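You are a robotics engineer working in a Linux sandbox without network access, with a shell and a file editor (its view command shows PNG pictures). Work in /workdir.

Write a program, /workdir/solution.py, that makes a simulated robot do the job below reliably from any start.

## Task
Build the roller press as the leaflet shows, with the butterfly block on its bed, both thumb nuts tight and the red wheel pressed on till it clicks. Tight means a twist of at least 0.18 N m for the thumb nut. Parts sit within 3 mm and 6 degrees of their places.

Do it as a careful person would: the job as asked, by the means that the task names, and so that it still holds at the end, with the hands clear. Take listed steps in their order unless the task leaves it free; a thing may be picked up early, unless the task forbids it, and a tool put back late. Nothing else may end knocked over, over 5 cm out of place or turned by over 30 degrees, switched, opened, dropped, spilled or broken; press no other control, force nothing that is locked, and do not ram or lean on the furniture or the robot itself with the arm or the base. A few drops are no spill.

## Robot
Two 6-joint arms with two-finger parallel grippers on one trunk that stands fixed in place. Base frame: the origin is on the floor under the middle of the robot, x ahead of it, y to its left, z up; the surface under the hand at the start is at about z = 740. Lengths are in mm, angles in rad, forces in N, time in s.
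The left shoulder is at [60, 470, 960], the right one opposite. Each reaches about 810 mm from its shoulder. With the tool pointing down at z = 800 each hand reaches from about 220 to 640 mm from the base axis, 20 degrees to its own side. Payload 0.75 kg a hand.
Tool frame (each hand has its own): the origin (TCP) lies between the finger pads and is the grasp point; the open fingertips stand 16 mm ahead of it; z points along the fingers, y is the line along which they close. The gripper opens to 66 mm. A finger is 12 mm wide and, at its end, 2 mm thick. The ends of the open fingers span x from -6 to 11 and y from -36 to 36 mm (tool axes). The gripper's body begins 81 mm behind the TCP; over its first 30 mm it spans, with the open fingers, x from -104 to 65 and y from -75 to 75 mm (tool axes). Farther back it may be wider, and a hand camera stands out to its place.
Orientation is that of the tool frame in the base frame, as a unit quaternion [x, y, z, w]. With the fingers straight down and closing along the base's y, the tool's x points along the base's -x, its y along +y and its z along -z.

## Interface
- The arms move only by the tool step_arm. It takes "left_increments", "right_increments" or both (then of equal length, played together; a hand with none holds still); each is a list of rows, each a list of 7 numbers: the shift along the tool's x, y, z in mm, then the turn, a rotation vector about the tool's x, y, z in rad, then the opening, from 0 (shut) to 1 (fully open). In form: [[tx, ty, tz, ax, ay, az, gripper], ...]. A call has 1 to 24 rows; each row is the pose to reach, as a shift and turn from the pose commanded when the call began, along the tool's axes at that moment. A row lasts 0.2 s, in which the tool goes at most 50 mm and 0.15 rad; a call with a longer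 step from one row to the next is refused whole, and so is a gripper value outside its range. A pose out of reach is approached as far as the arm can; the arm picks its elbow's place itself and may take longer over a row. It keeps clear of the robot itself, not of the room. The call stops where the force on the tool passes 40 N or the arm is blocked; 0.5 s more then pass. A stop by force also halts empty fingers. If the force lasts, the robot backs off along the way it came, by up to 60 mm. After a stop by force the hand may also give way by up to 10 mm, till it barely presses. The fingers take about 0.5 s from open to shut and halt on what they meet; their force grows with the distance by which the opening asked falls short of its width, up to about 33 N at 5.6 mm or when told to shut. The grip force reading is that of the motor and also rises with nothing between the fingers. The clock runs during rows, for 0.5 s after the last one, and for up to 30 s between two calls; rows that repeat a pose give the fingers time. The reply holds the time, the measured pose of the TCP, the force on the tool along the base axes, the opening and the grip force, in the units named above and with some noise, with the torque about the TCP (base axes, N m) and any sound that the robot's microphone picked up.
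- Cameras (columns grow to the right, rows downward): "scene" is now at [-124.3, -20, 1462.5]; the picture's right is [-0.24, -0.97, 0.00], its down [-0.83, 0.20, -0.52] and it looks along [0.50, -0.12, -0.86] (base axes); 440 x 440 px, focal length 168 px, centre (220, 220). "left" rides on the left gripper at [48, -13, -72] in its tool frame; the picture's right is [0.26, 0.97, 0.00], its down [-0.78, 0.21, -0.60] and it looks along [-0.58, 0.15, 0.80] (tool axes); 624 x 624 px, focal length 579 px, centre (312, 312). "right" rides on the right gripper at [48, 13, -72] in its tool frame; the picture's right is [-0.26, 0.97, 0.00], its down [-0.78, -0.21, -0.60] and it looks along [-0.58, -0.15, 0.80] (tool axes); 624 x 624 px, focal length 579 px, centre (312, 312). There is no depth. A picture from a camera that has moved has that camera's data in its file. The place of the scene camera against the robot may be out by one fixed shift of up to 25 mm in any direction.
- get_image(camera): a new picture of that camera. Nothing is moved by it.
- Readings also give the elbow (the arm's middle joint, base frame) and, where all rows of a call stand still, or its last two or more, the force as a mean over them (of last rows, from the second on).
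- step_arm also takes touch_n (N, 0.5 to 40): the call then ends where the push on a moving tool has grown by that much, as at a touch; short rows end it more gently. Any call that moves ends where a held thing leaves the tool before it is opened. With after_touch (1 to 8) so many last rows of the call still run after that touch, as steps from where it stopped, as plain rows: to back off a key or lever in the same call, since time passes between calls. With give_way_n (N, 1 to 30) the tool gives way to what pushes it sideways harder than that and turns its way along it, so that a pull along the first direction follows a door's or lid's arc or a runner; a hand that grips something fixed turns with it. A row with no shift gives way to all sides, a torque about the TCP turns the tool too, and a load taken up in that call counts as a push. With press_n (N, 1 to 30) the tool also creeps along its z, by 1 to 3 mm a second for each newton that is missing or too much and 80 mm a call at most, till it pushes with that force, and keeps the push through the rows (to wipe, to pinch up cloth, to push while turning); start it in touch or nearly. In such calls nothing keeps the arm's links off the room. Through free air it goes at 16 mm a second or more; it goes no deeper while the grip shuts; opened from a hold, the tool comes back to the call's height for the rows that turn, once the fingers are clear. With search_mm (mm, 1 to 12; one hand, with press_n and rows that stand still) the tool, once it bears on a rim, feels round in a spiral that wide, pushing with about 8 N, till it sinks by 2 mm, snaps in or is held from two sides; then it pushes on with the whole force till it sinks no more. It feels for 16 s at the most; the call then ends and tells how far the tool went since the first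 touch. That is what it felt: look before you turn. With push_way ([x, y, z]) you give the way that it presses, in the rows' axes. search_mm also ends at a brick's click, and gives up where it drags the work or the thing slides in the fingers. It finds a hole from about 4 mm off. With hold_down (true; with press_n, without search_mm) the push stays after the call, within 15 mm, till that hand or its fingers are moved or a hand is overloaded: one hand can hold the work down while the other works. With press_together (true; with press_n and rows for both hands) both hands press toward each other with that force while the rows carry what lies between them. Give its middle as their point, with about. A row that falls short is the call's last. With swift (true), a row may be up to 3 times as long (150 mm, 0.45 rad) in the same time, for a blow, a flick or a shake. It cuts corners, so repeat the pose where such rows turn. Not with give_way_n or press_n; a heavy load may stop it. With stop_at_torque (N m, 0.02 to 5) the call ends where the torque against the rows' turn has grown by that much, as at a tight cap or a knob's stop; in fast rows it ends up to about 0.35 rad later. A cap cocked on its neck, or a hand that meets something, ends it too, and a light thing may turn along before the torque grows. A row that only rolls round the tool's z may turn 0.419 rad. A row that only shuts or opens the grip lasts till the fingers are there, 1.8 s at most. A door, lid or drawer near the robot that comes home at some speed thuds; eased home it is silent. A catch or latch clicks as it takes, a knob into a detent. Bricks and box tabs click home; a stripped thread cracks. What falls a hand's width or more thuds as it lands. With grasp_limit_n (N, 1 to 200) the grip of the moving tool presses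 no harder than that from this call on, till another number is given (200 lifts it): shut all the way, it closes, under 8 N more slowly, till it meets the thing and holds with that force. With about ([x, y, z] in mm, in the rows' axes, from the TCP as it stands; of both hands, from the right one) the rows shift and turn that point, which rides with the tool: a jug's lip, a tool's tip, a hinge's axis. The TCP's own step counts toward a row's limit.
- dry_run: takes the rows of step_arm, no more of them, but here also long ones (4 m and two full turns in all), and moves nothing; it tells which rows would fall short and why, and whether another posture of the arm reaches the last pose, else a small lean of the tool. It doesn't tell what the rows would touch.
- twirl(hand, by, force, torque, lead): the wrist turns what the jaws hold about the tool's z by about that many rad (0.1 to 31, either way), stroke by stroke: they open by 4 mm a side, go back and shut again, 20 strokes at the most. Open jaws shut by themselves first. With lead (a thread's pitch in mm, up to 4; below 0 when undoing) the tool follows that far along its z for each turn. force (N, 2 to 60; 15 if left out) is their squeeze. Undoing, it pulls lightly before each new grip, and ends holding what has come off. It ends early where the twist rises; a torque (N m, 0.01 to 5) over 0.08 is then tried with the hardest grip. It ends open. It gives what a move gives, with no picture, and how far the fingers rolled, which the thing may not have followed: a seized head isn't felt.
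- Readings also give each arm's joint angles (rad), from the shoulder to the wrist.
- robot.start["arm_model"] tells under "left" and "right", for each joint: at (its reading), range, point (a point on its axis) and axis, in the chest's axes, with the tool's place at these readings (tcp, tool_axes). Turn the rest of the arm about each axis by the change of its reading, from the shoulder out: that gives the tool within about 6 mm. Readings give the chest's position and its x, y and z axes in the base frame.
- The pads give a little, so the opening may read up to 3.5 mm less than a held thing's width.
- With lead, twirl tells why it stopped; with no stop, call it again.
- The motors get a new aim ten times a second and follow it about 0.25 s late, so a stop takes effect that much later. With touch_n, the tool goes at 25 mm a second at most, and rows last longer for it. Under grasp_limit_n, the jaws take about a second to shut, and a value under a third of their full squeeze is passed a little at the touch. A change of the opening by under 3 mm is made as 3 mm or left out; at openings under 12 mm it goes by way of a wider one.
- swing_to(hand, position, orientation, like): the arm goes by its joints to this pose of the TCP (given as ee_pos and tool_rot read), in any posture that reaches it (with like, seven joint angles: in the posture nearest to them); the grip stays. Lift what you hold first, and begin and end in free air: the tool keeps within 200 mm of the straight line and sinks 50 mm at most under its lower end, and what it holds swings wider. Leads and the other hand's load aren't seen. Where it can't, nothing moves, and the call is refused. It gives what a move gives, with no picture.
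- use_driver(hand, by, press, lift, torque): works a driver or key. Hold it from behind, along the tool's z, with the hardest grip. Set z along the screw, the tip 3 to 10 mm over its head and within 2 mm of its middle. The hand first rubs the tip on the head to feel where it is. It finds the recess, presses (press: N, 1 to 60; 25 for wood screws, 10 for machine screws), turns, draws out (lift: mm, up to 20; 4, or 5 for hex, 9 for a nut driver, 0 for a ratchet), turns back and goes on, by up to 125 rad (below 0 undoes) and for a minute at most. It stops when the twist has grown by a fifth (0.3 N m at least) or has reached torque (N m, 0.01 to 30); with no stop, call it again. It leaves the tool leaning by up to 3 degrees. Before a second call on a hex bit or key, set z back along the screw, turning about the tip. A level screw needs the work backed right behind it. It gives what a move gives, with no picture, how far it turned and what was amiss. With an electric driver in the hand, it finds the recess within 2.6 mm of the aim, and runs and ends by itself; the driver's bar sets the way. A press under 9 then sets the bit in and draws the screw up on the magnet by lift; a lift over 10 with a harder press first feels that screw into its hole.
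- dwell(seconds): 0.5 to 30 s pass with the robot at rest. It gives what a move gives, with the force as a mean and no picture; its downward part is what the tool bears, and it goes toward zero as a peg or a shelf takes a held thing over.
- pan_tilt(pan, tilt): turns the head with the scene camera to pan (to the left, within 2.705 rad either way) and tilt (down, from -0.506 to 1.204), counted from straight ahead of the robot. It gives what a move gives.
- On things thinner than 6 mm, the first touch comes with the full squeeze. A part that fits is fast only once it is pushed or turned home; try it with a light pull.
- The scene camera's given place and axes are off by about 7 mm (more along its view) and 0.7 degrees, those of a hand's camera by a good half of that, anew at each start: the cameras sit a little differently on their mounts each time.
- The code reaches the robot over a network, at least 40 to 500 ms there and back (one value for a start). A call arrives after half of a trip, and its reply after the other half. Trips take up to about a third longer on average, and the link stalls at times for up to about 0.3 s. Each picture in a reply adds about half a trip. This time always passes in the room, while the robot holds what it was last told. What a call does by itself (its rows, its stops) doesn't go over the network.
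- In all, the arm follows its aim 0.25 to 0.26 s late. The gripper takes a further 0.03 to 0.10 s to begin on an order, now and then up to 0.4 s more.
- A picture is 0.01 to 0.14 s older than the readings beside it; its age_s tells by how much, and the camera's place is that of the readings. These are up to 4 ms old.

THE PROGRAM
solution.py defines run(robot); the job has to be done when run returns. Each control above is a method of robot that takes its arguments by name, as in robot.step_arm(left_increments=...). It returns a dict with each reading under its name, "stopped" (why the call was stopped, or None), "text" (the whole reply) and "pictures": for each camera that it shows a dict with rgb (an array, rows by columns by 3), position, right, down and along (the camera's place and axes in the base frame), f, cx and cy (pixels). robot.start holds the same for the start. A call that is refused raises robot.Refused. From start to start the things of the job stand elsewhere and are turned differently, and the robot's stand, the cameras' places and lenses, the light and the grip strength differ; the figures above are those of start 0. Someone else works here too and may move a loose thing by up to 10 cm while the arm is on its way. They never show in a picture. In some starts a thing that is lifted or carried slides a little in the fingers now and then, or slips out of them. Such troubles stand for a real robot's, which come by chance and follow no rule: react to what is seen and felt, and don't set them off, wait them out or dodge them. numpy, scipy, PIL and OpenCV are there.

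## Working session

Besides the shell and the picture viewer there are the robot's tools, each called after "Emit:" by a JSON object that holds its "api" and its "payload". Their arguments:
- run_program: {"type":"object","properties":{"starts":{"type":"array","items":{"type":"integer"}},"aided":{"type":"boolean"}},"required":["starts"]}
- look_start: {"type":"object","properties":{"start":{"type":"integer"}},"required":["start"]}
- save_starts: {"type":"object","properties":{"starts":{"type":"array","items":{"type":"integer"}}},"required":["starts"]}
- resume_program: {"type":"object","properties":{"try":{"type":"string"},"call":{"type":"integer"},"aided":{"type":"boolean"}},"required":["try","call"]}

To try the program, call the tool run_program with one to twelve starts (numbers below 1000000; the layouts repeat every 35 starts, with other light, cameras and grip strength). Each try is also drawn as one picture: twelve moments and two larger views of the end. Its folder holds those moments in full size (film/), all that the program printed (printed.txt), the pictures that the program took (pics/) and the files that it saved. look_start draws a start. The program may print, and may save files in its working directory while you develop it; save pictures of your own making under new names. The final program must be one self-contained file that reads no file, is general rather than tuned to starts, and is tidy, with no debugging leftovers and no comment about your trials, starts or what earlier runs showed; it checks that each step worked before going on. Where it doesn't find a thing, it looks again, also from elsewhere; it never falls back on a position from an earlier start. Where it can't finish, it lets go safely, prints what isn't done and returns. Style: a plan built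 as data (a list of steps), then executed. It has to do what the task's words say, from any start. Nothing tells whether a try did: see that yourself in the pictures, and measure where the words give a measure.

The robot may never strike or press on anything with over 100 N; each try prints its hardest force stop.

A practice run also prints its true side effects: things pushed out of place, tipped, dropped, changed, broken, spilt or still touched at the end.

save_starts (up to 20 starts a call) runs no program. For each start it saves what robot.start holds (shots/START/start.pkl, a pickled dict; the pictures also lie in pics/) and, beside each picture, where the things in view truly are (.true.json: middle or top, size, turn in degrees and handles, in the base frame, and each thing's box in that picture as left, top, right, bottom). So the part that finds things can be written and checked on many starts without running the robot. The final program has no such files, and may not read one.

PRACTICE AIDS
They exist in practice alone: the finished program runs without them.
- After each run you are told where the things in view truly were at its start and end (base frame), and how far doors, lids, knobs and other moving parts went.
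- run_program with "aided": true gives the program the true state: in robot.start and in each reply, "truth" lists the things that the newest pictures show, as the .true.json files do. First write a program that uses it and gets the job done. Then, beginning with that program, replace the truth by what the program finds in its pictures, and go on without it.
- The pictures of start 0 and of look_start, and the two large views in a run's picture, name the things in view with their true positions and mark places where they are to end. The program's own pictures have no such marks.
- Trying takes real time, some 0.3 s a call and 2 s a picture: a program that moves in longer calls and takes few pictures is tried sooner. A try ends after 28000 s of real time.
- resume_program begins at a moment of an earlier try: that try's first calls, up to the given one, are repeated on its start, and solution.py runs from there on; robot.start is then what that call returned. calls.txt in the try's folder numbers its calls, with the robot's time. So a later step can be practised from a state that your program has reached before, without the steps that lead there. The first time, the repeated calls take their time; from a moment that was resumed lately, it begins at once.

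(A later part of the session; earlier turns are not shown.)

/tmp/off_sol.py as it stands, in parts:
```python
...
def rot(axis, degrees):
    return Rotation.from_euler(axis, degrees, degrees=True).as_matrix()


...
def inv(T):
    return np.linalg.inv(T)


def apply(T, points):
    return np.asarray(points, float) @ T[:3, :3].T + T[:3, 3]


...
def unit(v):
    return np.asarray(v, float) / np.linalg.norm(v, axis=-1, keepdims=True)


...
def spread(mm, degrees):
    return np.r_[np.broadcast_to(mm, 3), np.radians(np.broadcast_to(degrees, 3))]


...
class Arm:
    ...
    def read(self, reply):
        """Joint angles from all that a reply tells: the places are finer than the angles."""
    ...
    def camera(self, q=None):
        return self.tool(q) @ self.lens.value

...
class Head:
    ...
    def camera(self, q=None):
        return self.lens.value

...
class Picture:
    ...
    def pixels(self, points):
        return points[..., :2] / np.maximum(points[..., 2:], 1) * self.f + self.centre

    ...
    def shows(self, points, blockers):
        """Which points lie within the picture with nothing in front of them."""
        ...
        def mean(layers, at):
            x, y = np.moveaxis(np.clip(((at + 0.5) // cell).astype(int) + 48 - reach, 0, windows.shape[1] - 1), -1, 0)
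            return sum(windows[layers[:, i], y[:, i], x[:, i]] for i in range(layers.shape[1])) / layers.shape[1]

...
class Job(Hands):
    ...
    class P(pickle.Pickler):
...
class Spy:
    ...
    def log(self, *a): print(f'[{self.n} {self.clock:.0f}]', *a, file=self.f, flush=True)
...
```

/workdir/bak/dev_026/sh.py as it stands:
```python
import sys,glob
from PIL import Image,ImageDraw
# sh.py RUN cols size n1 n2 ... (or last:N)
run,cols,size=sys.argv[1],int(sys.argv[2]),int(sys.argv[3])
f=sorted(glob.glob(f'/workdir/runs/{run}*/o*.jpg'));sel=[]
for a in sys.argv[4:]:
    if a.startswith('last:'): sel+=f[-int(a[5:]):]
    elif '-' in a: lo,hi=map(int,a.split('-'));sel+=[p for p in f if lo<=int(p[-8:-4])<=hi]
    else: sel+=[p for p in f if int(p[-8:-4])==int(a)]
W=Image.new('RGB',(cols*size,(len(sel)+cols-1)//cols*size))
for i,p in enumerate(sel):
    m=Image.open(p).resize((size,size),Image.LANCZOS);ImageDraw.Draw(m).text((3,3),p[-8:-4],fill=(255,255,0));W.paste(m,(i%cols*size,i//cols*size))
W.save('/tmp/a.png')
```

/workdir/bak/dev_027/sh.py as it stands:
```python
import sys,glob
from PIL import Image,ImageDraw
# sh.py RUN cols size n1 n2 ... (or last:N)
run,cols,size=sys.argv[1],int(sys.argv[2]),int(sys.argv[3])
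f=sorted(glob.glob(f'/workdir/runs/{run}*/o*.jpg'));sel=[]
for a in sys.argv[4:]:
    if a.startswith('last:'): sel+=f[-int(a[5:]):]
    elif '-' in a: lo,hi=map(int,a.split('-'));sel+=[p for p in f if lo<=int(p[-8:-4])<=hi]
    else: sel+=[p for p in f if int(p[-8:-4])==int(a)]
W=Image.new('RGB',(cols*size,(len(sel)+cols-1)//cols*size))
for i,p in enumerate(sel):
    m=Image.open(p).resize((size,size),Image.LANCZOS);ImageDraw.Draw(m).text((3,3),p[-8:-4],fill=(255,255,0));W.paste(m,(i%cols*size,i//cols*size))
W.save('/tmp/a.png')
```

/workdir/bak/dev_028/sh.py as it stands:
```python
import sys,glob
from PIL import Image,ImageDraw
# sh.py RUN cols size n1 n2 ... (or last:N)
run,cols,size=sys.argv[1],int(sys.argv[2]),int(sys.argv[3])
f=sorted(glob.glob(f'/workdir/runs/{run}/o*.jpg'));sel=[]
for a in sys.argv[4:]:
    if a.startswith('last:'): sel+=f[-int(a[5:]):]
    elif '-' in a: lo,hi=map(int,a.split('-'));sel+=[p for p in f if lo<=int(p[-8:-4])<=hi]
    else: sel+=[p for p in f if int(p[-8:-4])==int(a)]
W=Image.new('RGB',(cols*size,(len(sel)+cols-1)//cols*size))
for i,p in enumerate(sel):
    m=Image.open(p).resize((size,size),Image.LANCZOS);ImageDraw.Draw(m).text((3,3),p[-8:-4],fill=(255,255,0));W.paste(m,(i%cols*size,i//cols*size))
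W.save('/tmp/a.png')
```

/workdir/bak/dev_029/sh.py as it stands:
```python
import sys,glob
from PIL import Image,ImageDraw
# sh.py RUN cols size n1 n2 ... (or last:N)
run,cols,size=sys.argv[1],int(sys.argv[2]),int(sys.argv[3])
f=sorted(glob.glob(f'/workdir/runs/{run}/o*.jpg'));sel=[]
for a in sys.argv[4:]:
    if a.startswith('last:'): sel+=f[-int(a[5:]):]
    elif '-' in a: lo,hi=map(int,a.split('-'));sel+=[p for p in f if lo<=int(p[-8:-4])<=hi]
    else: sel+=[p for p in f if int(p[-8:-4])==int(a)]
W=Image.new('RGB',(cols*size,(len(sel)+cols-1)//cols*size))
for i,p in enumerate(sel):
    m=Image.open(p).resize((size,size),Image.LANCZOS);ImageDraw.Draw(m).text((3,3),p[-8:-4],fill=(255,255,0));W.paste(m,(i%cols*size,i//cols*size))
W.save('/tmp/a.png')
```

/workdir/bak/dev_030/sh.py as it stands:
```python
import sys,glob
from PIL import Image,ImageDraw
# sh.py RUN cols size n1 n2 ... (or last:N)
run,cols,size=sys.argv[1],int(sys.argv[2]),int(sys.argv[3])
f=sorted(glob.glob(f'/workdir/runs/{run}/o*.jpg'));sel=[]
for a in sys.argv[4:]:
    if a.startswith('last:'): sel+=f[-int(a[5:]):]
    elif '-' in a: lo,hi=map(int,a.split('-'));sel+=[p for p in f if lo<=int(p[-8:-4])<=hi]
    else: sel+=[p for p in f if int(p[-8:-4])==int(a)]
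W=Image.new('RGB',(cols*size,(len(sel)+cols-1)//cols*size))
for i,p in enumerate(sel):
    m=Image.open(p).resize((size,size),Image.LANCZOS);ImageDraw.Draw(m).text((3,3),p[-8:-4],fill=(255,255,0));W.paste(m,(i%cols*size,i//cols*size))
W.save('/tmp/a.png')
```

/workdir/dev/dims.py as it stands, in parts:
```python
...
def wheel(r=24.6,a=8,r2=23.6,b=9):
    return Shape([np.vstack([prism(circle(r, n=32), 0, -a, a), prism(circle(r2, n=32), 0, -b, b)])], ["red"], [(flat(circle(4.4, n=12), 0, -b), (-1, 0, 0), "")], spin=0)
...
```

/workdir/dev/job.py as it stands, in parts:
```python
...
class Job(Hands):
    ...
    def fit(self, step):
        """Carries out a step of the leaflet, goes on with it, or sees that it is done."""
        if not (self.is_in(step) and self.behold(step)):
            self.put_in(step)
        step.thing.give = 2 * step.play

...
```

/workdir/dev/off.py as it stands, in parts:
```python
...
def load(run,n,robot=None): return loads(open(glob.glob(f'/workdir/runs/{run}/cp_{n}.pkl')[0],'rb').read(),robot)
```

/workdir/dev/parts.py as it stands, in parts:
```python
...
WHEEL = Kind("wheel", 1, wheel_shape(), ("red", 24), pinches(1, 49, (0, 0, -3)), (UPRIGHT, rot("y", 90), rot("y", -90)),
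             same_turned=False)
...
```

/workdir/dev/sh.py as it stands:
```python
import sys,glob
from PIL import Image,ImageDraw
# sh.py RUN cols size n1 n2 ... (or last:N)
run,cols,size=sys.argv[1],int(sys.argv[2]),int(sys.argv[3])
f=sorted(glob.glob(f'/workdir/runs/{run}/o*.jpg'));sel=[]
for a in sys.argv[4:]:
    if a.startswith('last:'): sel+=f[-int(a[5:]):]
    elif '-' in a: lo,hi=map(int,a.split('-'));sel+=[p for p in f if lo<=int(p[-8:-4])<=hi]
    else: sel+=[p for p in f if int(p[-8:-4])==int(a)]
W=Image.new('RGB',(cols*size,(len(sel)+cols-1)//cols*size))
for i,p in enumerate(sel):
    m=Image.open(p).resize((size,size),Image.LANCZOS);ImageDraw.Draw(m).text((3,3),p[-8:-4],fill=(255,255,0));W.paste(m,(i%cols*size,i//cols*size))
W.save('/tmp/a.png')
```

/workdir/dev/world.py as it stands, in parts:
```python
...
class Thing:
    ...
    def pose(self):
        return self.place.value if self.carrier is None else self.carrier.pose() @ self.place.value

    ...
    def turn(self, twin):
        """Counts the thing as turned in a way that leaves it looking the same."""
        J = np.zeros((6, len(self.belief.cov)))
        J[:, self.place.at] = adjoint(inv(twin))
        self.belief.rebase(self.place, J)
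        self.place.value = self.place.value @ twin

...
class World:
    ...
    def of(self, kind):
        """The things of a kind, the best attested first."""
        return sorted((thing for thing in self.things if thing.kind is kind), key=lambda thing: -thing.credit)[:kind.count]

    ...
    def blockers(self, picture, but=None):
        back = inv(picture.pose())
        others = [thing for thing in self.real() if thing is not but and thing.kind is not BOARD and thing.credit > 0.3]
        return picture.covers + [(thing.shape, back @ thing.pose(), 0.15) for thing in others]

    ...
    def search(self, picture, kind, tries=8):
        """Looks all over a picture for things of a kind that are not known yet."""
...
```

```bash
cd /workdir/dev; cat lg.sh; W=170 sh lg.sh 030_start37 'STEP 15' 'GIVE' 'zzzz' 90
```

```text
# lg.sh RUN_startN 'from-pattern' 'to-pattern' [grep -v pattern] [lines]
awk "/$2/{f=1} f{print} f&&/${3:-ZZZZ}/{exit}" /workdir/runs/$1/log.txt | grep -v "${4:-ZZZZ}" | sed "s/; the commanded.*measured one//g; s/\['//; s/'\]//; s/-0\.0\b/0/g; s/ 0\.0/ 0/g; s/  */ /g" | cut -c1-${W:-150} | head -${5:-60}
[1376 2132] STEP 15 wheel
[1376 2132] take left wheel lean 40 w 49 389.4 149.0 770.6 0 -0.3 90.3
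[1380 2144] exam wheel e63 p100 s100 u8 389.3 149.1 770.8 0 -0.1 90.3
[1382 2146] see l wheel e50 p99 s100 u1 389.3 149.1 770.8 0 -0.2 90.4
[1385 2150] took 48.4 -0.4 -0.2 1.3 0.3 -0.1 -0.2
[1387 2152] see l wheel e40 p99 s97 u0 388.3 149.0 791.8 -14.7 -0.1 90.1
[1390 2157] see l wheel e55 p99 s98 u0 off 30.1 0.3 1.4 0 0.1 -0.1
[1393 2165] see r base e75 p86 s19 u2 | drive e82 p99 s28 u17 | wheel e61 p91 s84 u6 off 28.5 0.3 2.3 -0.1 -0.1 0.1
[1394 2165] see l base e76 p87 s13 u2 | drive e64 p87 s13 u10 | wheel e55 p99 s98 u0 off 28.6 0.7 2.6 -0.1 -0.1 0.2
[1394 2165] attend eyes 2 q -0.8 0.5 2.1 -1.6 0.5 -1.3
[1395 2167] bring 22 off 22.9 -0.3 0 -0.2 0.1 -0.1 F -2.9 4.2 1.9 w 48.4
[1396 2167] see r base e78 p91 s19 u1 | drive e82 p100 s28 u7 | wheel e55 p85 s85 u6 off 22.8 -0.2 0.1 -0.2 0 -0.1
[1397 2167] see l base e82 p87 s12 u3 | drive e86 p95 s12 u7 | wheel e55 p98 s98 u0 off 22.7 -0.1 0.1 -0.2 0.1 -0.1
[1398 2170] adv off 8.6 -3.1 -2.4 -0.2 -0.4 0 F -6.6 14.1 6.5 w 48.4
[1399 2170] see r base e76 p90 s19 u1 | drive e69 p95 s23 u3 | wheel e60 p79 s53 u1 off 8.4 -2.7 -1.7 -0.3 -0.2 0.4
[1400 2170] see l base e82 p96 s12 u4 | drive e88 p95 s9 u3 | wheel e57 p98 s98 u7 off 8.8 -2.6 -1.9 -0.1 -0.5 0
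[1400 2170] not in wheel 0 0 0
[1402 2174] bring 26 off 26.8 -0.4 -0.3 0 -0.2 -0.2 F 3.7 -4.2 -5.0 w 48.4
[1403 2174] see r base e77 p87 s18 u0 | drive e55 p99 s29 u1 | wheel e60 p91 s84 u5 off 25.9 1.0 0.5 0 -0.7 0.1
[1404 2174] SHOVED drive roller 0.43->0.62
[1404 2174] see l base e80 p87 s13 u3 | drive e62 p83 s12 u3 | wheel e55 p99 s98 u4 off 26.5 0.8 -2.2 0.1 0.2 0.2
[1405 2177] bring 22 off 22.3 0.1 0.4 0.1 0.2 0.1 F -2.3 4.0 2.3 w 48.4
[1406 2177] see r base e81 p89 s18 u0 | drive e75 p92 s28 u11 | wheel e55 p85 s85 u5 off 22.3 -0.5 0.8 0.1 0.7 -0.3
[1407 2177] see l base e82 p87 s12 u4 | drive e65 p86 s14 u4 | wheel e55 p98 s98 u1 off 22.5 -0.6 0.5 0.2 0.6 -0.2
[1408 2180] adv off 8.4 -0.3 -2.0 0.2 0 -0.3 F -6.6 13.8 6.6 w 48.4
[1409 2180] see r base e71 p86 s18 u1 | drive e69 p86 s28 u6 | wheel e58 p79 s53 u1 off 8.4 -1.0 -1.6 0.2 0.8 -0.2
[1410 2180] see l base e82 p94 s11 u3 | drive e87 p100 s8 u3 | wheel e56 p98 s98 u12 off 8.7 -0.6 -1.4 0.3 0.1 -0.4
[1410 2180] not in wheel -1.0 -0.3 0.8
[1412 2184] bring 26 off 26.9 -0.4 -1.4 -0.1 -0.1 -0.1 F 4.6 -3.3 -4.6 w 48.4
[1413 2184] see r base e78 p81 s18 u0 | drive e73 p93 s28 u7 | wheel e58 p87 s84 u4 off 25.7 0.4 -0.6 -0.1 -0.4 -0.1
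[1414 2184] see l base e74 p87 s13 u2 | drive e63 p82 s12 u1 | wheel e56 p99 s98 u4 off 26.3 0 -1.7 -0.1 -0.4 0
[1417 2189] see r base e71 p88 s31 u3 | drive e80 p90 s17 u1 | wheel e59 p98 s78 u1 off 27.0 -0.4 -1.1 -0.1 -0.3 0.1
[1418 2189] see l base e84 p87 s14 u5 | drive e62 p82 s12 u3 | wheel e58 p99 s98 u1 off 26.9 -0.2 -1.0 0 -0.4 0.1
[1418 2189] attend eyes 2 q -0.8 0.5 2.1 -1.6 0.5 -1.4
[1419 2191] bring 22 off 22.6 0.3 -0.1 -0.1 0 0 F -3.8 3.8 2.6 w 48.4
[1420 2191] see r base e70 p85 s30 u2 | drive e78 p88 s17 u0 | wheel e66 p98 s79 u4 off 22.7 0.3 -0.1 -0.1 -0.1 0
[1421 2191] see l base e82 p87 s13 u2 | drive e64 p91 s13 u2 | wheel e56 p98 s98 u1 off 22.7 0.2 -0.3 -0.1 -0.1 0.1
[1422 2194] adv off 8.6 -1.4 -2.4 -0.2 -0.5 -0.2 F -6.3 15.0 7.7 w 48.4
[1423 2194] see r base e75 p85 s29 u1 | drive e77 p83 s11 u1 | wheel e65 p97 s67 u2 off 9.1 -0.3 -2.2 -0.2 -0.9 0.4
[1424 2194] see l base e78 p95 s13 u6 | drive e90 p100 s9 u5 | wheel e57 p98 s98 u4 off 8.8 -0.9 -3.1 -0.4 -0.7 0.2
[1424 2194] not in wheel -0.5 -0.1 0.5
[1426 2199] bring 26 off 26.5 -0.1 -0.8 -0.2 -0.4 -0.2 F 3.4 -5.3 -4.3 w 48.4
[1427 2199] see r base e75 p86 s31 u0 | drive e73 p92 s18 u1 | wheel e58 p98 s70 u4 off 27.3 -0.2 0.2 -0.2 -2.6 0
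[1428 2199] SLID 0.34->0.55
[1428 2199] see l base e84 p88 s14 u2 | drive e62 p78 s12 u6 | wheel e55 p100 s98 u1 off 26.6 -0.1 -0.1 0 -0.6 -0.2
[1429 2201] bring 22 off 22.4 -0.7 0.4 0.1 0.1 0 F -2.6 3.2 3.1 w 48.4
[1430 2201] see r base e70 p85 s29 u1 | drive e75 p90 s17 u1 | wheel e59 p98 s80 u1 off 22.3 -0.9 0.7 0.1 0 0
[1431 2201] see l base e83 p87 s13 u5 | drive e66 p92 s14 u2 | wheel e57 p98 s98 u0 off 22.1 -0.7 0.8 0.1 0.1 0
[1432 2204] adv off 8.6 0.3 -1.2 0.2 -0.3 -0.3 F -6.5 12.2 6.8 w 48.4
[1433 2204] see r base e74 p83 s29 u1 | drive e85 p83 s11 u1 | wheel e65 p97 s67 u2 off 8.9 0.8 -1.0 0.2 -0.4 0.2
[1434 2204] see l base e76 p94 s13 u4 | drive e88 p100 s9 u3 | wheel e57 p100 s98 u4 off 8.8 0.3 -1.8 0.1 -0.2 -0.2
[1434 2204] not in wheel -2.2 -0.6 1.4
[1436 2208] bring 26 off 26.5 0.7 -0.7 0.1 -0.3 -0.3 F 3.5 -3.5 -4.5 w 48.4
[1437 2208] see r base e75 p84 s31 u0 | drive e74 p92 s18 u2 | wheel e59 p98 s76 u0 off 26.5 0.8 -0.1 0.1 -0.1 -0.4
[1438 2208] see l base e83 p88 s14 u1 | drive e61 p86 s12 u7 | wheel e57 p100 s98 u1 off 26.4 0.9 -0.5 0.2 -0.3 -0.3
[1439 2211] bring 22 off 22.7 -0.2 0.2 0.1 0.2 0 F -2.7 3.6 2.4 w 48.4
[1440 2211] see r base e72 p83 s31 u1 | drive e76 p92 s18 u1 | wheel e58 p98 s79 u1 off 22.8 -0.3 0.4 0.1 0.2 0
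[1441 2211] see l base e84 p87 s13 u1 | drive e65 p86 s13 u3 | wheel e56 p99 s98 u0 off 22.8 -0.3 0.2 0.2 0.1 0.1
[1442 2214] adv off 8.7 -0.2 0 0.2 -0.4 0.1 F -5.8 12.8 6.4 w 48.4
[1443 2214] see r base e76 p82 s30 u0 | drive e84 p87 s11 u1 | wheel e66 p96 s68 u3 off 8.9 0.6 0.2 0.2 -0.5 0.6
[1444 2214] see l base e78 p94 s12 u2 | drive e90 p89 s9 u3 | wheel e57 p99 s98 u3 off 8.7 0.2 -0.4 0.2 -0.3 0.3
[1444 2214] not in wheel -1.3 -0.4 1.8
[1446 2218] bring 26 off 26.9 -0.3 -0.6 -0.1 -0.3 -0.1 F 2.2 -4.0 -4.4 w 48.4
[1447 2218] see r base e75 p83 s30 u0 | drive e76 p92 s18 u1 | wheel e57 p98 s74 u1 off 27.1 -0.7 0.4 -0.1 -0.3 -0.2
[1448 2218] see l base e83 p88 s14 u1 | drive e58 p86 s12 u6 | wheel e57 p100 s98 u1 off 27.1 -0.6 0.1 0 -0.5 -0.2
[1451 2223] see r base e78 p88 s19 u1 | drive e65 p88 s29 u5 | wheel e60 p93 s85 u8 off 27.4 -0.1 0.9 0 -0.6 0.1
[1452 2223] see l base e78 p88 s14 u1 | drive e61 p70 s12 u3 | wheel e57 p100 s98 u0 off 27.4 -0.2 0.6 0.1 -0.6 0.1
[1452 2223] attend eyes 2 q -0.8 0.5 2.1 -1.6 0.5 -1.4
[1453 2225] bring 22 off 22.3 -0.1 0.8 -0.2 0.2 -0.1 F -3.2 3.8 2.0 w 48.4
[1454 2225] see r base e80 p87 s19 u1 | drive e72 p89 s29 u2 | wheel e56 p92 s77 u8 off 22.1 -0.1 0.8 -0.2 0 -0.1
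[1455 2225] see l base e76 p87 s12 u0 | drive e65 p89 s14 u2 | wheel e53 p99 s98 u0 off 22.1 0 0.7 -0.2 0.1 -0.2
[1456 2228] adv off 8.6 0.6 -0.5 -0.2 -0.5 -0.3 F -7.0 13.5 5.0 w 48.4
[1457 2228] see r base e78 p84 s19 u2 | drive e75 p85 s26 u1 | wheel e60 p83 s54 u2 off 8.4 0.4 0.6 -0.2 -0.1 0.1
[1458 2228] see l base e80 p94 s12 u3 | drive e88 p100 s8 u2 | wheel e38 p100 s97 u8 off 8.5 0.2 0.1 -0.3 0 0
[1458 2228] not in wheel -1.3 -0.4 1.8
[1460 2232] bring 26 off 26.4 0.6 -1.0 -0.3 -0.2 0 F 3.9 -4.5 -4.9 w 48.4
[1461 2232] see r base e78 p85 s19 u0 | drive e68 p90 s26 u4 | wheel e60 p93 s84 u4 off 26.0 2.2 1.1 -0.3 -1.4 0.1
[1462 2232] see l base e74 p86 s14 u2 | drive e62 p78 s11 u5 | wheel e56 p100 s98 u7 off 26.8 0.9 -1.5 -0.3 -0.8 -0.4
[1463 2234] bring 22 off 21.4 0.4 1.3 -0.2 0.1 -0.2 F -2.1 2.6 1.9 w 48.4
[1464 2234] see r base e78 p86 s19 u2 | drive e75 p90 s25 u3 | wheel e58 p91 s77 u8 off 21.2 0.5 1.4 -0.1 -0.1 -0.2
[1465 2234] see l base e76 p87 s12 u4 | drive e69 p85 s14 u2 | wheel e56 p99 s98 u2 off 21.1 0.6 1.4 0 0.1 -0.2
[1466 2237] adv off 8.3 -0.6 -0.3 0.2 -0.4 -0.4 F -6.8 14.4 6.1 w 48.4
[1467 2237] see r base e78 p86 s19 u1 | drive e66 p84 s25 u1 | wheel e63 p83 s53 u1 off 8.3 -0.9 0.2 0.2 0.3 0
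[1468 2237] see l base e79 p94 s11 u2 | drive e90 p100 s9 u2 | wheel e40 p99 s97 u10 off 8.5 -0.9 -0.1 0.2 0.3 0.1
[1468 2237] not in wheel -0.6 -0.2 1.2
[1470 2242] bring 26 off 26.5 -0.3 0 0.1 0.1 0 F 3.4 -4.5 -4.8 w 48.4
[1471 2242] see r base e79 p88 s19 u0 | drive e71 p91 s26 u3 | wheel e59 p95 s85 u5 off 26.0 1.5 1.7 0.1 -1.0 0
[1472 2242] see l base e78 p86 s13 u4 | drive e62 p77 s11 u5 | wheel e56 p100 s98 u12 off 27.0 0.5 -0.8 0.3 -0.6 -0.6
[1473 2244] bring 22 off 22.2 -0.3 1.1 0.1 0.1 0 F -1.9 3.6 2.6 w 48.4
[1474 2244] see r base e79 p87 s19 u0 | drive e76 p92 s26 u1 | wheel e58 p91 s76 u9 off 22.0 -0.4 1.3 0.1 0 0.1
```

```bash
cd /workdir/dev; for s in 35 37 45 46 49 52 55 61; do echo $s; grep -E "take .* wheel|exam wheel" ../runs/030_start$s/log.txt | head -4 | cut -c1-130; done; python3 sh.py 030_start37 3 520 1380 1382 1393 1394 1399 1400
```

```text
35
[1294 2184] take left wheel lean 0 w 49 443.4 93.3 770.5 -0.0 0.4 -90.5
[1298 2197]   exam wheel e57 p99 s100 u6 off 93.8 -29.9 -18.3 -0.3 -0.5 9.6
[1299 2199] take left wheel lean 40 w 49 443.3 93.4 770.8 0.0 -0.3 89.6
[1304 2211]   exam wheel e62 p96 s100 u4 off 93.8 -29.8 -18.0 -0.3 -0.4 9.6
37
[1376 2132] take left wheel lean 40 w 49 389.4 149.0 770.6 0.0 -0.3 90.3
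[1380 2144]   exam wheel e63 p100 s100 u8 389.3 149.1 770.8 0.0 -0.1 90.3
[2123 2919]   exam wheel e62 p99 s100 u11 off 33.4 11.3 -25.0 1.1 0.1 96.8
45
[1144 1875] take left wheel lean 40 w 49 399.3 147.5 770.7 -0.0 -0.5 87.2
[1148 1889]   exam wheel e63 p96 s100 u7 399.3 147.5 770.8 -0.0 -0.3 87.1
[1933 2776]   exam wheel e68 p96 s100 u2 off 82.4 29.5 -24.1 0.4 0.0 81.2
46
[1166 1687] take left wheel lean 21 w 49 385.7 165.0 770.3 -0.0 0.6 -95.5
[1171 1702]   exam wheel e63 p98 s100 u4 385.6 165.2 771.1 -0.0 0.5 -95.6
49
[1141 1881] take left wheel lean 25 w 49 390.6 112.3 771.4 0.0 0.4 -93.5
[1145 1895]   exam wheel e64 p98 s100 u5 off 94.2 -16.6 -17.3 0.1 0.9 -173.6
[1260 2086] take left wheel lean 25 w 49 332.3 -8.4 790.8 0.0 0.2 83.1
[1263 2094]   exam wheel e70 p98 s100 u2 off -1.8 -0.5 -0.0 0.0 0.5 -0.2
52
[1144 1901] take left wheel lean 40 w 49 390.2 146.3 771.2 0.0 -0.2 90.1
[1149 1915]   exam wheel e65 p99 s100 u3 390.1 146.4 771.6 -0.0 -0.1 90.2
[1882 2662]   exam wheel e68 p97 s100 u9 off 41.3 26.1 -24.8 0.9 0.3 79.9
55
[1183 1817] take left wheel lean 1 w 49 340.0 43.5 770.4 0.0 0.7 -90.1
[1188 1832]   exam wheel e66 p99 s100 u1 338.4 48.1 772.7 -0.0 0.1 89.0
[1189 1833] take left wheel lean 18 w 49 338.4 48.1 772.7 -0.0 0.1 89.0
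[1194 1847]   exam wheel e57 p97 s100 u6 338.8 47.5 772.1 -0.0 -0.1 88.9
61
[1205 2002] take left wheel lean 10 w 49 343.5 97.7 770.9 0.0 0.5 -89.6
[1209 2013]   exam wheel e64 p97 s100 u2 off 86.6 -11.0 -18.1 0.4 1.0 -179.2
[1227 2044]   exam wheel e63 p99 s100 u2 off 16.0 86.2 -23.7 -0.4 -0.3 -69.5
[1227 2044] take left wheel lean 42 w 49 245.6 27.9 766.7 -0.8 0.3 20.0
```

View /tmp/a.png

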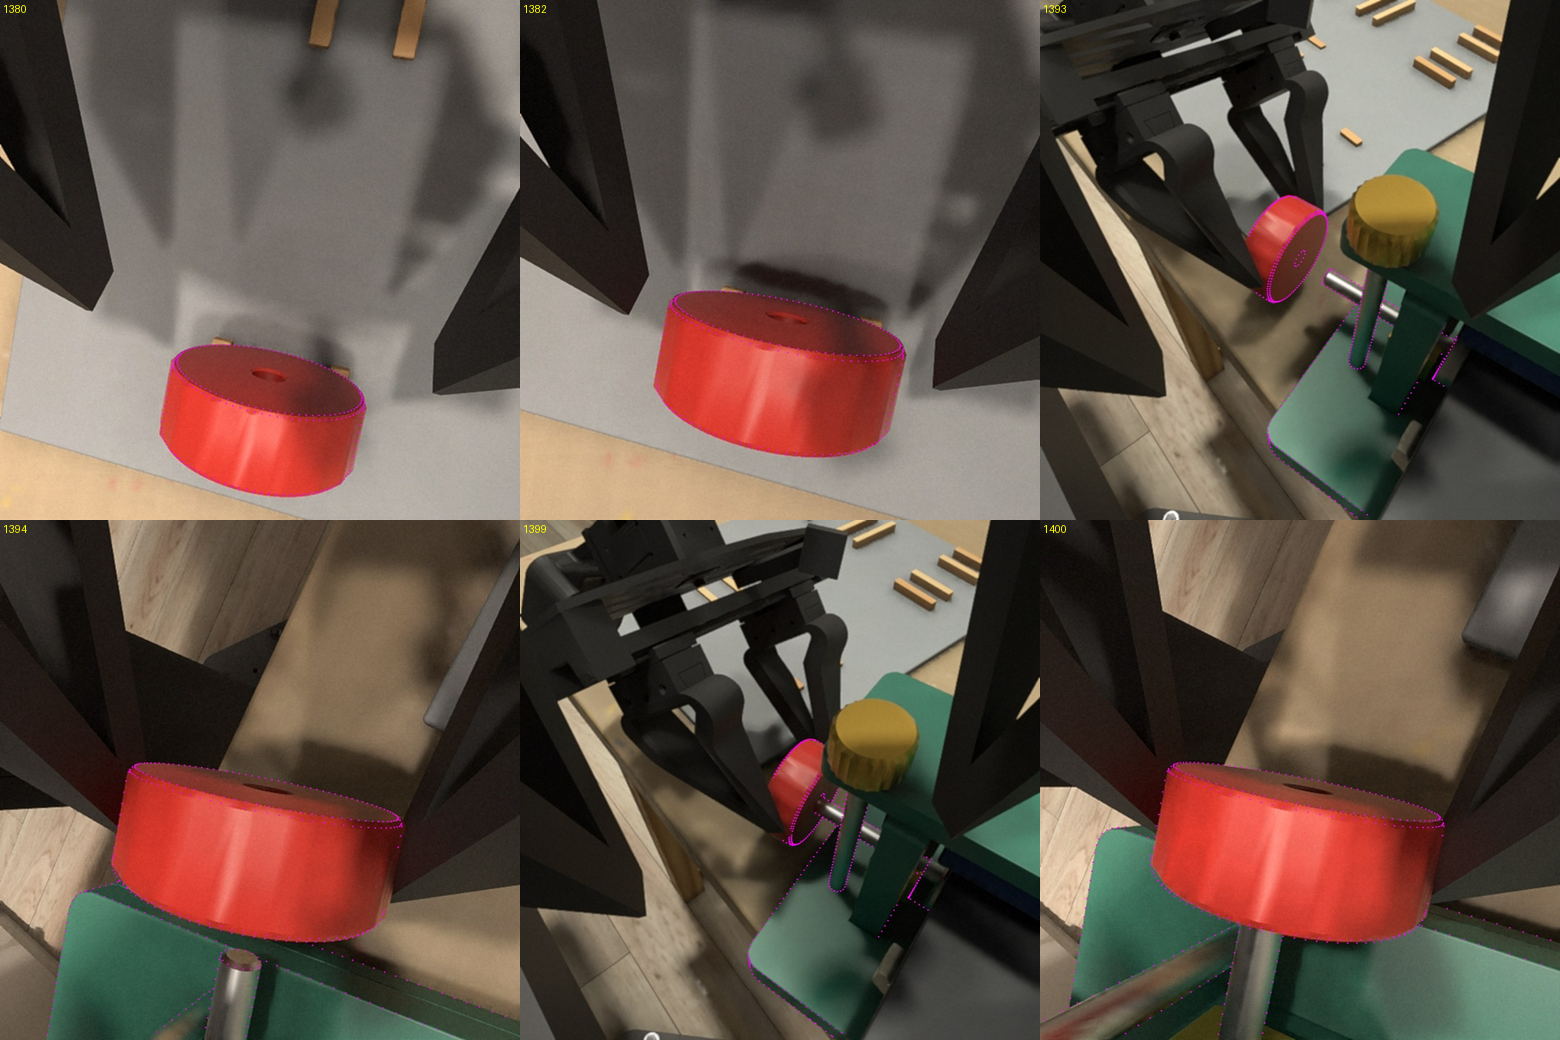

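```bash
cd /workdir/dev; cat rp.py; cat sight.py; grep CHECKPOINT ../runs/030_start37/log.txt | head -3
```

```text
"""Offline replay: exec(open('rp.py').read()); S=load(run,n); pic=picture(S,run,call)"""
exec(open('off.py').read())
import json
def set_arms(S,run,call):
    m=np.loadtxt(f'/workdir/runs/{run}/motors.txt')
    for a in S.body.arms:
        r=m[(m[:,0]<call)&(m[:,1]==(a.name=='left'))][-1]; a.q,a.aim,a.width=r[2:8],r[8:14],r[26]
def picture(S,run,call):
    calls=[int(l.split()[0]) for l in open(f'/workdir/runs/{run}/calls.txt') if 'get_image' in l]
    fs=sorted((f for f in glob.glob(f'/workdir/runs/{run}/pics/*.png') if '/000_' not in f),key=lambda f:int(f.split('/')[-1].split('_')[0]))
    f=fs[calls.index(call)-len(calls)]; name=f.split('_')[-1][:-4]
    set_arms(S,run,call)
    d=json.load(open(f[:-3]+'json')); L=S.lenses[getattr(S.body,name)]
    return S.world.picture(dict(rgb=np.array(Image.open(f).convert('RGB')),f=L.f,cx=L.centre[0]+.5,cy=L.centre[1]+.5),getattr(S.body,name))
def zoom(S,pic,things,k=4,half=130,gamma=.6,at=None):
    c=pic.pixels(apply(inv(pic.pose()),things[0].middle() if at is None else at)).astype(int).clip(half,624-half)
    im=(255*(pic.rgb/255)**gamma).astype(np.uint8)[c[1]-half:c[1]+half,c[0]-half:c[0]+half]
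    im=cv2.resize(im,None,fx=k,fy=k,interpolation=cv2.INTER_CUBIC); raw=im.copy()
    for t in things:
        u=pic.edge_lines(t.shape,inv(pic.pose())@t.pose(),S.world.blockers(pic,t),600)[0]
        for p in (u-c+half+.5)*k-.5: cv2.circle(im,tuple((p*16).astype(int)),16,(255,0,255),-1,cv2.LINE_AA,4)
    return raw[::-1,::-1],im[::-1,::-1]
from parts import *
from belief import *


def ramp(x, none, full):
    return np.clip((x - none) / (full - none), 0, 1)


def glare(v):
    return np.maximum(ramp(v, 1.3, 1.5), ramp(v, 1.03, 1.15) * ramp(v / v.max(), 0.8, 0.9))


PAINTS = {
    "green": lambda r, b, v: ramp(r, -0.08, -0.25) * ramp(b, 0.25, 0.1),
    "teal": lambda r, b, v: ramp(r, -0.15, -0.4) * ramp(b, -0.3, -0.15) * ramp(b, 0.45, 0.3),
    "gold": lambda r, b, v: np.maximum(ramp(b, -0.35, -0.6) * ramp(r, 0.8, 0.55), 0.85 * glare(v)),
    "blue": lambda r, b, v: ramp(b, 0.1, 0.25) * ramp(r, -0.05, -0.2),
    "red": lambda r, b, v: ramp(r, 0.35, 0.6),
    "warm": lambda r, b, v: ramp(r - b, 0, 0.15) * ramp(r, -0.2, -0.1),
    "white": lambda r, b, v: ramp(v, 0.25, 0.55) * ramp(abs(r - b - 0.2), 0.6, 0.3) * ramp(r, -0.2, -0.1),
    "paper": lambda r, b, v: ramp(v, 0.6, 1.1) * ramp(abs(r - b - 0.1), 0.35, 0.15),
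    "steel": lambda r, b, v: ramp(np.hypot(r, b), 0.5, 0.25),
    "grey": lambda r, b, v: ramp(r - b, 0.24, 0.12) * ramp(v, 0.3, 0.55) * ramp(r, -0.3, -0.15),
    "dark": lambda r, b, v: (0.45 + 0.55 * ramp(v, 0.95, 0.65)) * ramp(v, 1.2, 1) * ramp(np.hypot(r, b), 0.45, 0.25),
    "black": lambda r, b, v: (0.3 * ramp(v, 0.7, 0.45) + 0.7 * ramp(v, 0.95, 0.78)) * ramp(np.hypot(r, b), 0.5, 0.3),
}


class Picture:
    """One picture, and the fitting of shapes to its edges. Poses here are in the camera's frame."""

    def __init__(self, data, eye, covers):
        self.rgb, self.eye, self.q, self.covers = data["rgb"], eye, eye.q, covers
        self.f, self.centre = data["f"], np.array([data["cx"], data["cy"]]) - 0.5
        self.size = np.array(self.rgb.shape[1::-1])
        self.tones = cv2.GaussianBlur(16 * np.sqrt(self.rgb.astype(np.float32) + 8), (0, 0), 0.7)
        self._maps = {}

    def pose(self):
        return self.eye.camera(self.q)

    def pixels(self, points):
        return points[..., :2] / np.maximum(points[..., 2:], 1) * self.f + self.centre

    def paint(self, name):
        """How well each pixel matches a paint."""
        if name not in self._maps:
            red, green, blue = cv2.GaussianBlur(self.rgb.astype(np.float32) + 6, (0, 0), 1).transpose(2, 0, 1)
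            self._maps[name] = PAINTS[name](np.log(red / green), np.log(blue / green), green / np.percentile(green, 70))
        return self._maps[name]

    def slopes(self):
        """How clearly an edge runs across each of eight directions at each pixel."""
        if "slopes" not in self._maps:
            gx, gy = cv2.Sobel(self.tones, -1, 1, 0) / 8, cv2.Sobel(self.tones, -1, 0, 1) / 8
            xx, xy, yy = (cv2.GaussianBlur((a * b).sum(2), (0, 0), 0.8) for a, b in ((gx, gx), (gx, gy), (gy, gy)))
            total = np.sqrt(xx + yy)
            sharp = np.maximum(total - 0.7 * cv2.GaussianBlur(total, (0, 0), 3) - 0.4, 0)
            clear = sharp / (sharp + 2)
            self._maps["slopes"] = [clear * ((xx * c * c + 2 * xy * c * s + yy * s * s) / (xx + yy + 1e-3)) ** 4
                                    for c, s in circle(1, n=16)[:8].astype(np.float32)]
        return self._maps["slopes"]

    def shows(self, points, blockers):
        """Which points lie within the picture with nothing in front of them."""
        u = self.pixels(points)
        clear = (points[:, 2] > 15) & (u > 3).all(1) & (u < self.size - 4).all(1)
        for solid, T, grow in blockers:
            middle = apply(T, solid.middle)
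            along = np.clip(points @ middle / (points * points).sum(1), 0, 1)
            k = np.flatnonzero(clear & (np.linalg.norm(along[:, None] * points - middle, axis=1) < solid.radius + grow))
            if len(k):
                back = inv(T)
                clear[k] = ~solid.hides(back[:3, 3], apply(back, points[k]), grow)
        return clear

    def edge_lines(self, shape, T, blockers, most=400):
        """For the edge points in view: pixel, normal, weight, and how the pose moves them along the normal."""
        k, outline = shape.edges_from(inv(T)[:3, 3])
        total = len(k)
        keep = np.flatnonzero(self.shows(apply(T, shape.points[k]), blockers))
        share = len(keep) / max(total, 1)
        keep = keep[np.unique(np.linspace(0, len(keep) - 1, min(most, len(keep))).astype(int))]
        k, P = k[keep], apply(T, shape.points[k[keep]])
        u = self.pixels(P)
        t = unit(self.pixels(P + 0.05 * shape.along[k] @ T[:3, :3].T) - u + 1e-12)
        n = np.c_[-t[:, 1], t[:, 0]]
        g = self.f / P[:, 2:] * np.c_[n, -(n * P[:, :2]).sum(1) / P[:, 2]] @ T[:3, :3]
        J = np.c_[g, np.cross(shape.points[k], g)]
        if shape.spin is not None:
            J[:, 3 + shape.spin] = 0
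        return u, n, np.where(outline[keep], 1, 0.5), J, share

    def peaks(self, u, n, reach):
        """The sharpest edges that cross each normal within reach: their offsets and how clear they are."""
        s = np.arange(-reach - 3, reach + 3.1, 0.5)
        lines = u[:, None] + s[:, None] * n[:, None]
        across = []
        for side in (-2, -1, 0, 1, 2):
            at = (lines + side * (n[:, None, ::-1] * (1, -1))).astype(np.float32)
            across.append(cv2.remap(self.tones, at[..., 0], at[..., 1], cv2.INTER_LINEAR, borderMode=cv2.BORDER_REPLICATE))
        change = np.array(across)[:, :, 4:] - np.array(across)[:, :, :-4]
        slope = np.linalg.norm(change.mean(0), axis=2) / 2
        steady = 2 * slope / (np.linalg.norm(change, axis=3).mean(0) + 0.3)
        before, here, after = slope[:, 3:-5], slope[:, 4:-4], slope[:, 5:-3]
        sharp = np.maximum(here - 0.7 * np.minimum(slope[:, :-8], slope[:, 8:]), 0) * steady[:, 4:-4] ** 2
        clear = np.where((here >= before) & (here > after), sharp ** 2 / (sharp ** 2 + 6), 0)
        offset = s[6:-6] + 0.25 * (before - after) / np.minimum(before - 2 * here + after, -1e-6)
        best = np.argsort(-clear, axis=1)[:, :int(2 + reach / 3)]
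        clear = np.take_along_axis(clear, best, 1)
        return np.where(clear > 0, np.take_along_axis(offset, best, 1), 0), clear

    def fit(self, shape, start, cov, blockers, guess=None, known=False):
        """The pose near start, within the doubt cov, at which the shape's edges lie best on the picture's.

        The paint counts for little if it is known what the thing is."""
        stiff, root = inv(cov), np.linalg.cholesky(cov)
        rng = np.random.default_rng(0)
        T = start if guess is None else guess
        for wide in (1, 0.25, 0, 0):
            u, n, weight, J, share = self.edge_lines(shape, T, blockers, 150 if wide else 400)
            if len(u) < 15:
                return None
            home = untwist(inv(T) @ start)
            blur = wide * np.percentile(np.linalg.norm(J @ root, axis=1), 80)
            if wide and blur < 0.6:
                continue
            offset, clear = self.peaks(u, n, min(int(2.5 * blur + 2.5), 60))
            worth = weight[:, None] * clear * min(1, 60 / weight.sum())
            tries = np.zeros((1, 6))
            if wide:
                tries = np.vstack([tries, wide * rng.normal(size=(500, 6)) * rng.uniform(0.3, 1.4, (500, 1)) @ root.T])
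            for sigma, keep in zip(np.geomspace(max(blur / 2.5, 0.9), 0.7, 6), (40, 40, 20, 20, 10, 10)):
                miss = offset - (tries @ J.T)[..., None]
                near = worth * np.exp(-0.5 * np.minimum((miss / sigma) ** 2, 50))
                score = near.max(2).sum(1) - 0.25 * ((tries - home) @ stiff * (tries - home)).sum(1)
                top = np.argsort(-score)[:keep]
                nearest = near[top].argmax(2)[..., None]
                w = np.take_along_axis(near[top], nearest, 2)[..., 0] / (0.7 * sigma) ** 2
                miss = np.take_along_axis(miss[top], nearest, 2)[..., 0]
                information = J.T * w[:, None] @ J
                pull = (w * miss) @ J
                step = np.linalg.solve(information + stiff, (pull + (home - tries[top]) @ stiff)[..., None])[..., 0]
                tries = tries[top] + step
            T = T @ twist(tries[0])
        moved = untwist(inv(start) @ T)
        hit = (clear * np.exp(-0.5 * (offset - J @ tries[0][:, None]) ** 2 / 0.9 ** 2)).max(1)
        overall, across = hit @ weight / weight.sum(), weight * (circle(1, n=12)[:6] @ n.T) ** 4
        edges = np.sqrt(overall * ((across @ hit + 4 * overall) / (across.sum(1) + 4)).min())
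        return Fit(T, information[0], pull[0] + information[0] @ (moved - step[0]), edges,
                   max(self.paint_match(shape, T, blockers), 0.7 * known), share, moved @ stiff @ moved)

    def paint_match(self, shape, T, blockers):
        k = shape.spots_from(inv(T)[:3, 3])
        k = k[self.shows(apply(T, shape.spots[k]), blockers)]
        x, y = self.pixels(apply(T, shape.spots[k])).round().astype(int).T
        shares = [(self.paint(name)[y, x][shape.paint[k] == name]) for name in set(shape.paint[k])]
        weights = [np.sqrt(len(share)) for share in shares]
        return np.average([share.mean() for share in shares], weights=weights) if shares else 0.5

    def scan(self, shape, poses, odds, count=5):
        """Slides the shape over the picture near each pose; gives the best few with their scores."""
        radius = shape.radius * self.f / apply(poses[0], shape.middle)[2]
        cell = max(1, round(2 ** (round(2 * np.log2(radius / 18)) / 2)))
        reach, names = int(0.8 * radius / cell) + 2, sorted(set(shape.paint) - {""})
        maps = self._coarse(cell, names)
        edges, spots = (np.array(k) for k in zip(*(shape.glance(eye) for eye in inv(poses)[:, :3, 3])))
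        turned = lambda points: points @ poses[:, :3, :3].transpose(0, 2, 1) + poses[:, None, :3, 3]
        u = self.pixels(turned(shape.points[edges]))
        t = self.pixels(turned(shape.points[edges] + 0.1 * shape.along[edges])) - u
        layer = np.round(np.arctan2(t[..., 0], -t[..., 1]) / (np.pi / 8)).astype(int) % 8
        windows = np.lib.stride_tricks.sliding_window_view(maps, (2 * reach + 1,) * 2, axis=(1, 2))

        def mean(layers, at):
            x, y = np.moveaxis(np.clip(((at + 0.5) // cell).astype(int) + 48 - reach, 0, windows.shape[1] - 1), -1, 0)
            return sum(windows[layers[:, i], y[:, i], x[:, i]] for i in range(layers.shape[1])) / layers.shape[1]

        paint = mean(8 + np.searchsorted(names, shape.paint[spots]), self.pixels(turned(shape.spots[spots])))
        scores = (mean(layer, u) * paint ** 2).reshape(len(poses), -1) * np.c_[odds]
        found = []
        for i in np.argsort(-scores.max(1))[:40]:
            y, x = np.divmod(scores[i].argmax(), 2 * reach + 1)
            depth = apply(poses[i], shape.middle)[2]
            T = shifted(poses[i], np.array([x - reach, y - reach, 0]) * cell * depth / self.f)
            if len(found) < count and all(shape_gap(shape, T, other) > 0.22 for _, other in found):
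                found.append((scores[i].max(), T))
        return found

    def covered(self):
        """Where the robot fills the picture."""
        if "covered" not in self._maps:
            mask = np.zeros(self.rgb.shape[:2], np.uint8)
            for solid, T, _ in self.covers:
                for piece in solid.pieces:
                    points = apply(T, piece)
                    if (points[:, 2] > 5).all():
                        cv2.fillConvexPoly(mask, cv2.convexHull(self.pixels(points).astype(np.int32)), 1)
            self._maps["covered"] = cv2.dilate(mask, np.ones((9, 9))) > 0
        return self._maps["covered"]

    def _coarse(self, cell, names):
        layers = []
        for name in [*range(8), *names]:
            if (name, cell) not in self._maps:
                painted = isinstance(name, str)
                fine = self.paint(name) if painted else cv2.dilate(self.slopes()[name], np.ones((cell | 1, cell | 1)))
                unseen = 0.6 if painted else 0.15
                fine = np.where(self.covered(), np.float32(unseen), fine)
                small = cv2.resize(fine, None, fx=1 / cell, fy=1 / cell, interpolation=cv2.INTER_AREA)
                self._maps[name, cell] = np.pad(cv2.GaussianBlur(small, (0, 0), 0.8), 48, constant_values=unseen)
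            layers.append(self._maps[name, cell])
        return np.array(layers)

    def blobs(self, name, radius, wanted):
        """The middles of patches of a paint, of about this radius in pixels."""
        paint = cv2.resize(self.paint(name) * ~self.covered(), None, fx=0.25, fy=0.25, interpolation=cv2.INTER_AREA)
        busy = cv2.resize(np.max(self.slopes(), axis=0), paint.shape[::-1], interpolation=cv2.INTER_AREA)
        full = cv2.GaussianBlur(paint, (0, 0), radius / 10)
        heat = full * cv2.GaussianBlur(busy * cv2.dilate(paint, np.ones((3, 3))), (0, 0), radius / 7) * (full > 0.2)
        while heat.max() > 0.004:
            y, x = np.unravel_index(heat.argmax(), heat.shape)
            cv2.circle(heat, (int(x), int(y)), int(radius / 4) + 1, 0, -1)
            ray = np.r_[(np.array([x, y]) * 4 + 1.5 - self.centre) / self.f, 1]
            if wanted(ray):
                yield ray


def shape_gap(shape, A, B):
    """How unlike two poses of a shape are, in radii."""
    step = untwist(inv(A) @ B)
    turn = np.linalg.norm(step[3:])
    if shape.spin is not None:
        turn = np.linalg.norm(A[:3, shape.spin] - B[:3, shape.spin])
    return turn + np.linalg.norm(apply(A, shape.middle) - apply(B, shape.middle)) / shape.radius


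class Fit:
    """A pose fitted to a picture: how sure it is, and how well edges and paint bear it out."""

    def __init__(self, T, information, pull, edges, paint, share, surprise):
        self.T, self.information, self.pull = T, information, pull
        self.edges, self.paint, self.share, self.surprise = edges, paint, share, surprise
        self.quality = edges * min(1, paint / 0.8)
        self.good = self.quality > 0.45 and surprise < 40
        self.verdict = self.quality - 0.4 if surprise < 40 else -0.3
[216 473] CHECKPOINT sited cpu 133
[262 540] CHECKPOINT cheek cpu 138
[299 586] CHECKPOINT cheek cpu 142
```

```bash
cd /workdir/dev; cat off.py; cat >> rp.py <<'E'
import functools as _ft
@_ft.cache
def _index(run):
    calls=[(int(l.split()[0])) for l in open(f'/workdir/runs/{run}/calls.txt') if 'get_image' in l]
    fs=sorted((f for f in glob.glob(f'/workdir/runs/{run}/pics/*.png') if '/000_' not in f),key=lambda f:int(f.split('/')[-1].split('_')[0]))
    return dict(zip(calls[::-1],fs[::-1])),np.loadtxt(f'/workdir/runs/{run}/motors.txt')
def set_arms(S,run,call):
    m=_index(run)[1]
    for a in S.body.arms:
        r=m[(m[:,0]<call)&(m[:,1]==(a.name=='left'))]
        if len(r): r=r[-1]; a.q,a.aim,a.width=r[2:8],r[8:14],r[26]
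def picture(S,run,call):
    f=_index(run)[0][call]; name=f.split('_')[-1][:-4]
    set_arms(S,run,call); L=S.lenses[getattr(S.body,name)]
    return S.world.picture(dict(rgb=np.array(Image.open(f).convert('RGB')),f=L.f,cx=L.centre[0]+.5,cy=L.centre[1]+.5),getattr(S.body,name))
def cps(run): return sorted(int(f.split('_')[-1][:-4]) for f in glob.glob(f'/workdir/runs/{run}/cp_*.pkl'))
E
cat > /tmp/t.py <<'E'
exec(open('rp.py').read())
data=[]
for s in (35,37,39,43,45,46,49,52,55,61,65,68):
    run=f'030_start{s}'; S=load(run,cps(run)[0]); idx=_index(run)[0]
    ws=S.world.of(WHEEL)
    if not ws: print(s,'no wheel'); continue
    w=ws[0]
    if w.pose()[1,0]>0: w.turn(pose(R=rot('z',180)))
    m=re.search(r'\[(\d+) \d+\] STEP 15',open(f'/workdir/runs/{run}/log.txt').read()); end=int(m.group(1))+7 if m else 9999
    n=0
    for call,f in sorted(idx.items()):
        name=f.split('_')[-1][:-4]
        if call>end or name=='scene' or call<6: continue
        set_arms(S,run,call); a=getattr(S.body,name)
        T=inv(a.camera())@w.pose(); u=S.lenses[a].pixels(T[:3,3])
        if T[2,3]<30 or not (30<u[0]<594 and 30<u[1]<594) or T[2,3]>650: continue
        if abs(unit(inv(T)[:3,3])[0])<.12: continue
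        pic=picture(S,run,call); fit=S.world.fit(pic,w,np.diag(spread(2,1.5)**2))
        if not fit or not fit.good: continue
        facing=unit(inv(fit.T)[:3,3])[0]
        g=np.linspace(-14,14,57); Y,Z=np.meshgrid(g,g); P=apply(fit.T,np.c_[np.full(Y.size,9*np.sign(facing)),Y.ravel(),Z.ravel()])
        vis=pic.shows(P[::13],S.world.blockers(pic,w)).mean()
        uu=pic.pixels(P).astype(np.float32).reshape(57,57,2)
        patch=cv2.remap(pic.rgb,uu[...,0],uu[...,1],cv2.INTER_LINEAR)
        data.append(dict(s=s,call=call,facing=facing,vis=vis,patch=patch,T=fit.T,d=np.linalg.norm(fit.T[:3,3]),q=fit.quality));n+=1
    print(s,n,flush=True)
pickle.dump(data,open('/tmp/wheel.pkl','wb'))
E
time python3 - < /tmp/t.py
```

```text
"""Offline: exec the current dev build and load a checkpoint:  exec(open('off.py').read()); S=load('018',125)"""
import glob,os,sys
os.environ["OPENBLAS_NUM_THREADS"]="1"
import build as _b
_b.build('geo belief arm body shape parts sight world reach layout scout hands job x_dev'.split(),out='/tmp/off_sol.py')
exec(compile(open('/tmp/off_sol.py').read(),'/tmp/off_sol.py','exec'))
def load(run,n,robot=None): return loads(open(glob.glob(f'/workdir/runs/{run}/cp_{n}.pkl')[0],'rb').read(),robot)
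35 69
37 95
39 28
43 22
45 72
46 84
49 47
52 64
55 61
61 57
65 29
68 64
real	1m3.469s
user	1m1.274s
sys	0m0.851s
```

```bash
cd /workdir/dev; cat > /tmp/t.py <<'E'
import pickle,numpy as np,cv2
from PIL import Image
D=[d for d in pickle.load(open('/tmp/wheel.pkl','rb')) if d['vis']>.98]
g=np.linspace(-14,14,57); R=np.hypot(*np.meshgrid(g,g))
def feat(d):
    p=np.log(d['patch'][...,0].astype(float)+10)
    Y,Z=np.meshgrid(g,g); A=np.stack([np.ones_like(Y),Y,Z,Y*Y,Z*Z,Y*Z],-1)
    out=(R>7)&(R<13); c=np.linalg.lstsq(A[out],p[out],rcond=None)[0]; e=p-A@c
    return np.sqrt((e[R<4]**2).mean()),np.sqrt((e[out]**2).mean())
for d in D: d['f']=feat(d)
for lo,hi in ((.12,.2),(.2,.3),(.3,.5),(.5,1)):
  for dl,dh in ((0,350),(350,700)):
    for sign in (-1,1):
        x=np.array([(d['f'][0],d['f'][1],d['f'][0]/(d['f'][1]+.008)) for d in D if lo<sign*d['facing']<hi and dl<d['d']<dh])
        if len(x): print(lo,hi,dl,'hole' if sign<0 else 'flat',len(x),np.percentile(x[:,0],(0,10,50,90,100)).round(3),np.percentile(x[:,2],(0,10,50,90,100)).round(1))
rng=np.random.default_rng(0)
rows=[]
for sign in (-1,-1,1,1):
    c=[d for d in D if sign*d['facing']>.2]
    rows.append(np.hstack([cv2.resize(c[i]['patch'],(90,90)) for i in rng.permutation(len(c))[:16]]))
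Image.fromarray(np.vstack(rows)).save('/tmp/a.png')
E
python3 - < /tmp/t.py
```

```text
0.12 0.2 0 hole 13 [0.065 0.074 0.111 0.441 0.562] [ 2.7  2.9  5.5 18.5 22.4]
0.12 0.2 0 flat 9 [0.007 0.008 0.011 0.015 0.019] [0.4 0.5 0.5 0.7 0.9]
0.2 0.3 0 hole 16 [0.116 0.134 0.189 0.293 0.309] [ 2.7  3.1  9.4 11.5 15.9]
0.2 0.3 0 flat 17 [0.008 0.011 0.013 0.017 0.019] [0.4 0.5 0.6 0.8 0.9]
0.2 0.3 350 flat 51 [0.005 0.009 0.011 0.017 0.021] [0.3 0.4 0.6 0.8 1. ]
0.3 0.5 0 hole 32 [0.141 0.157 0.447 0.941 1.19 ] [ 3.7  5.6 20.4 46.8 59.7]
0.3 0.5 0 flat 17 [0.004 0.005 0.011 0.289 0.317] [0.3 0.4 0.6 1.8 2.1]
0.3 0.5 350 hole 3 [0.239 0.241 0.249 0.418 0.46 ] [10.8 11.3 13.  17.1 18.1]
0.3 0.5 350 flat 58 [0.005 0.006 0.012 0.02  0.026] [0.3 0.4 0.6 0.9 1. ]
0.5 1 0 hole 12 [0.519 0.737 0.782 0.94  0.992] [ 9.1 23.8 35.9 40.6 42.8]
0.5 1 0 flat 52 [0.003 0.007 0.011 0.042 0.33 ] [0.2 0.3 0.6 0.8 1.6]
0.5 1 350 hole 3 [0.62  0.627 0.656 0.675 0.679] [23.8 24.8 28.7 30.7 31.2]
0.5 1 350 flat 197 [0.002 0.009 0.013 0.025 0.181] [0.2 0.5 0.6 0.8 1.4]
```

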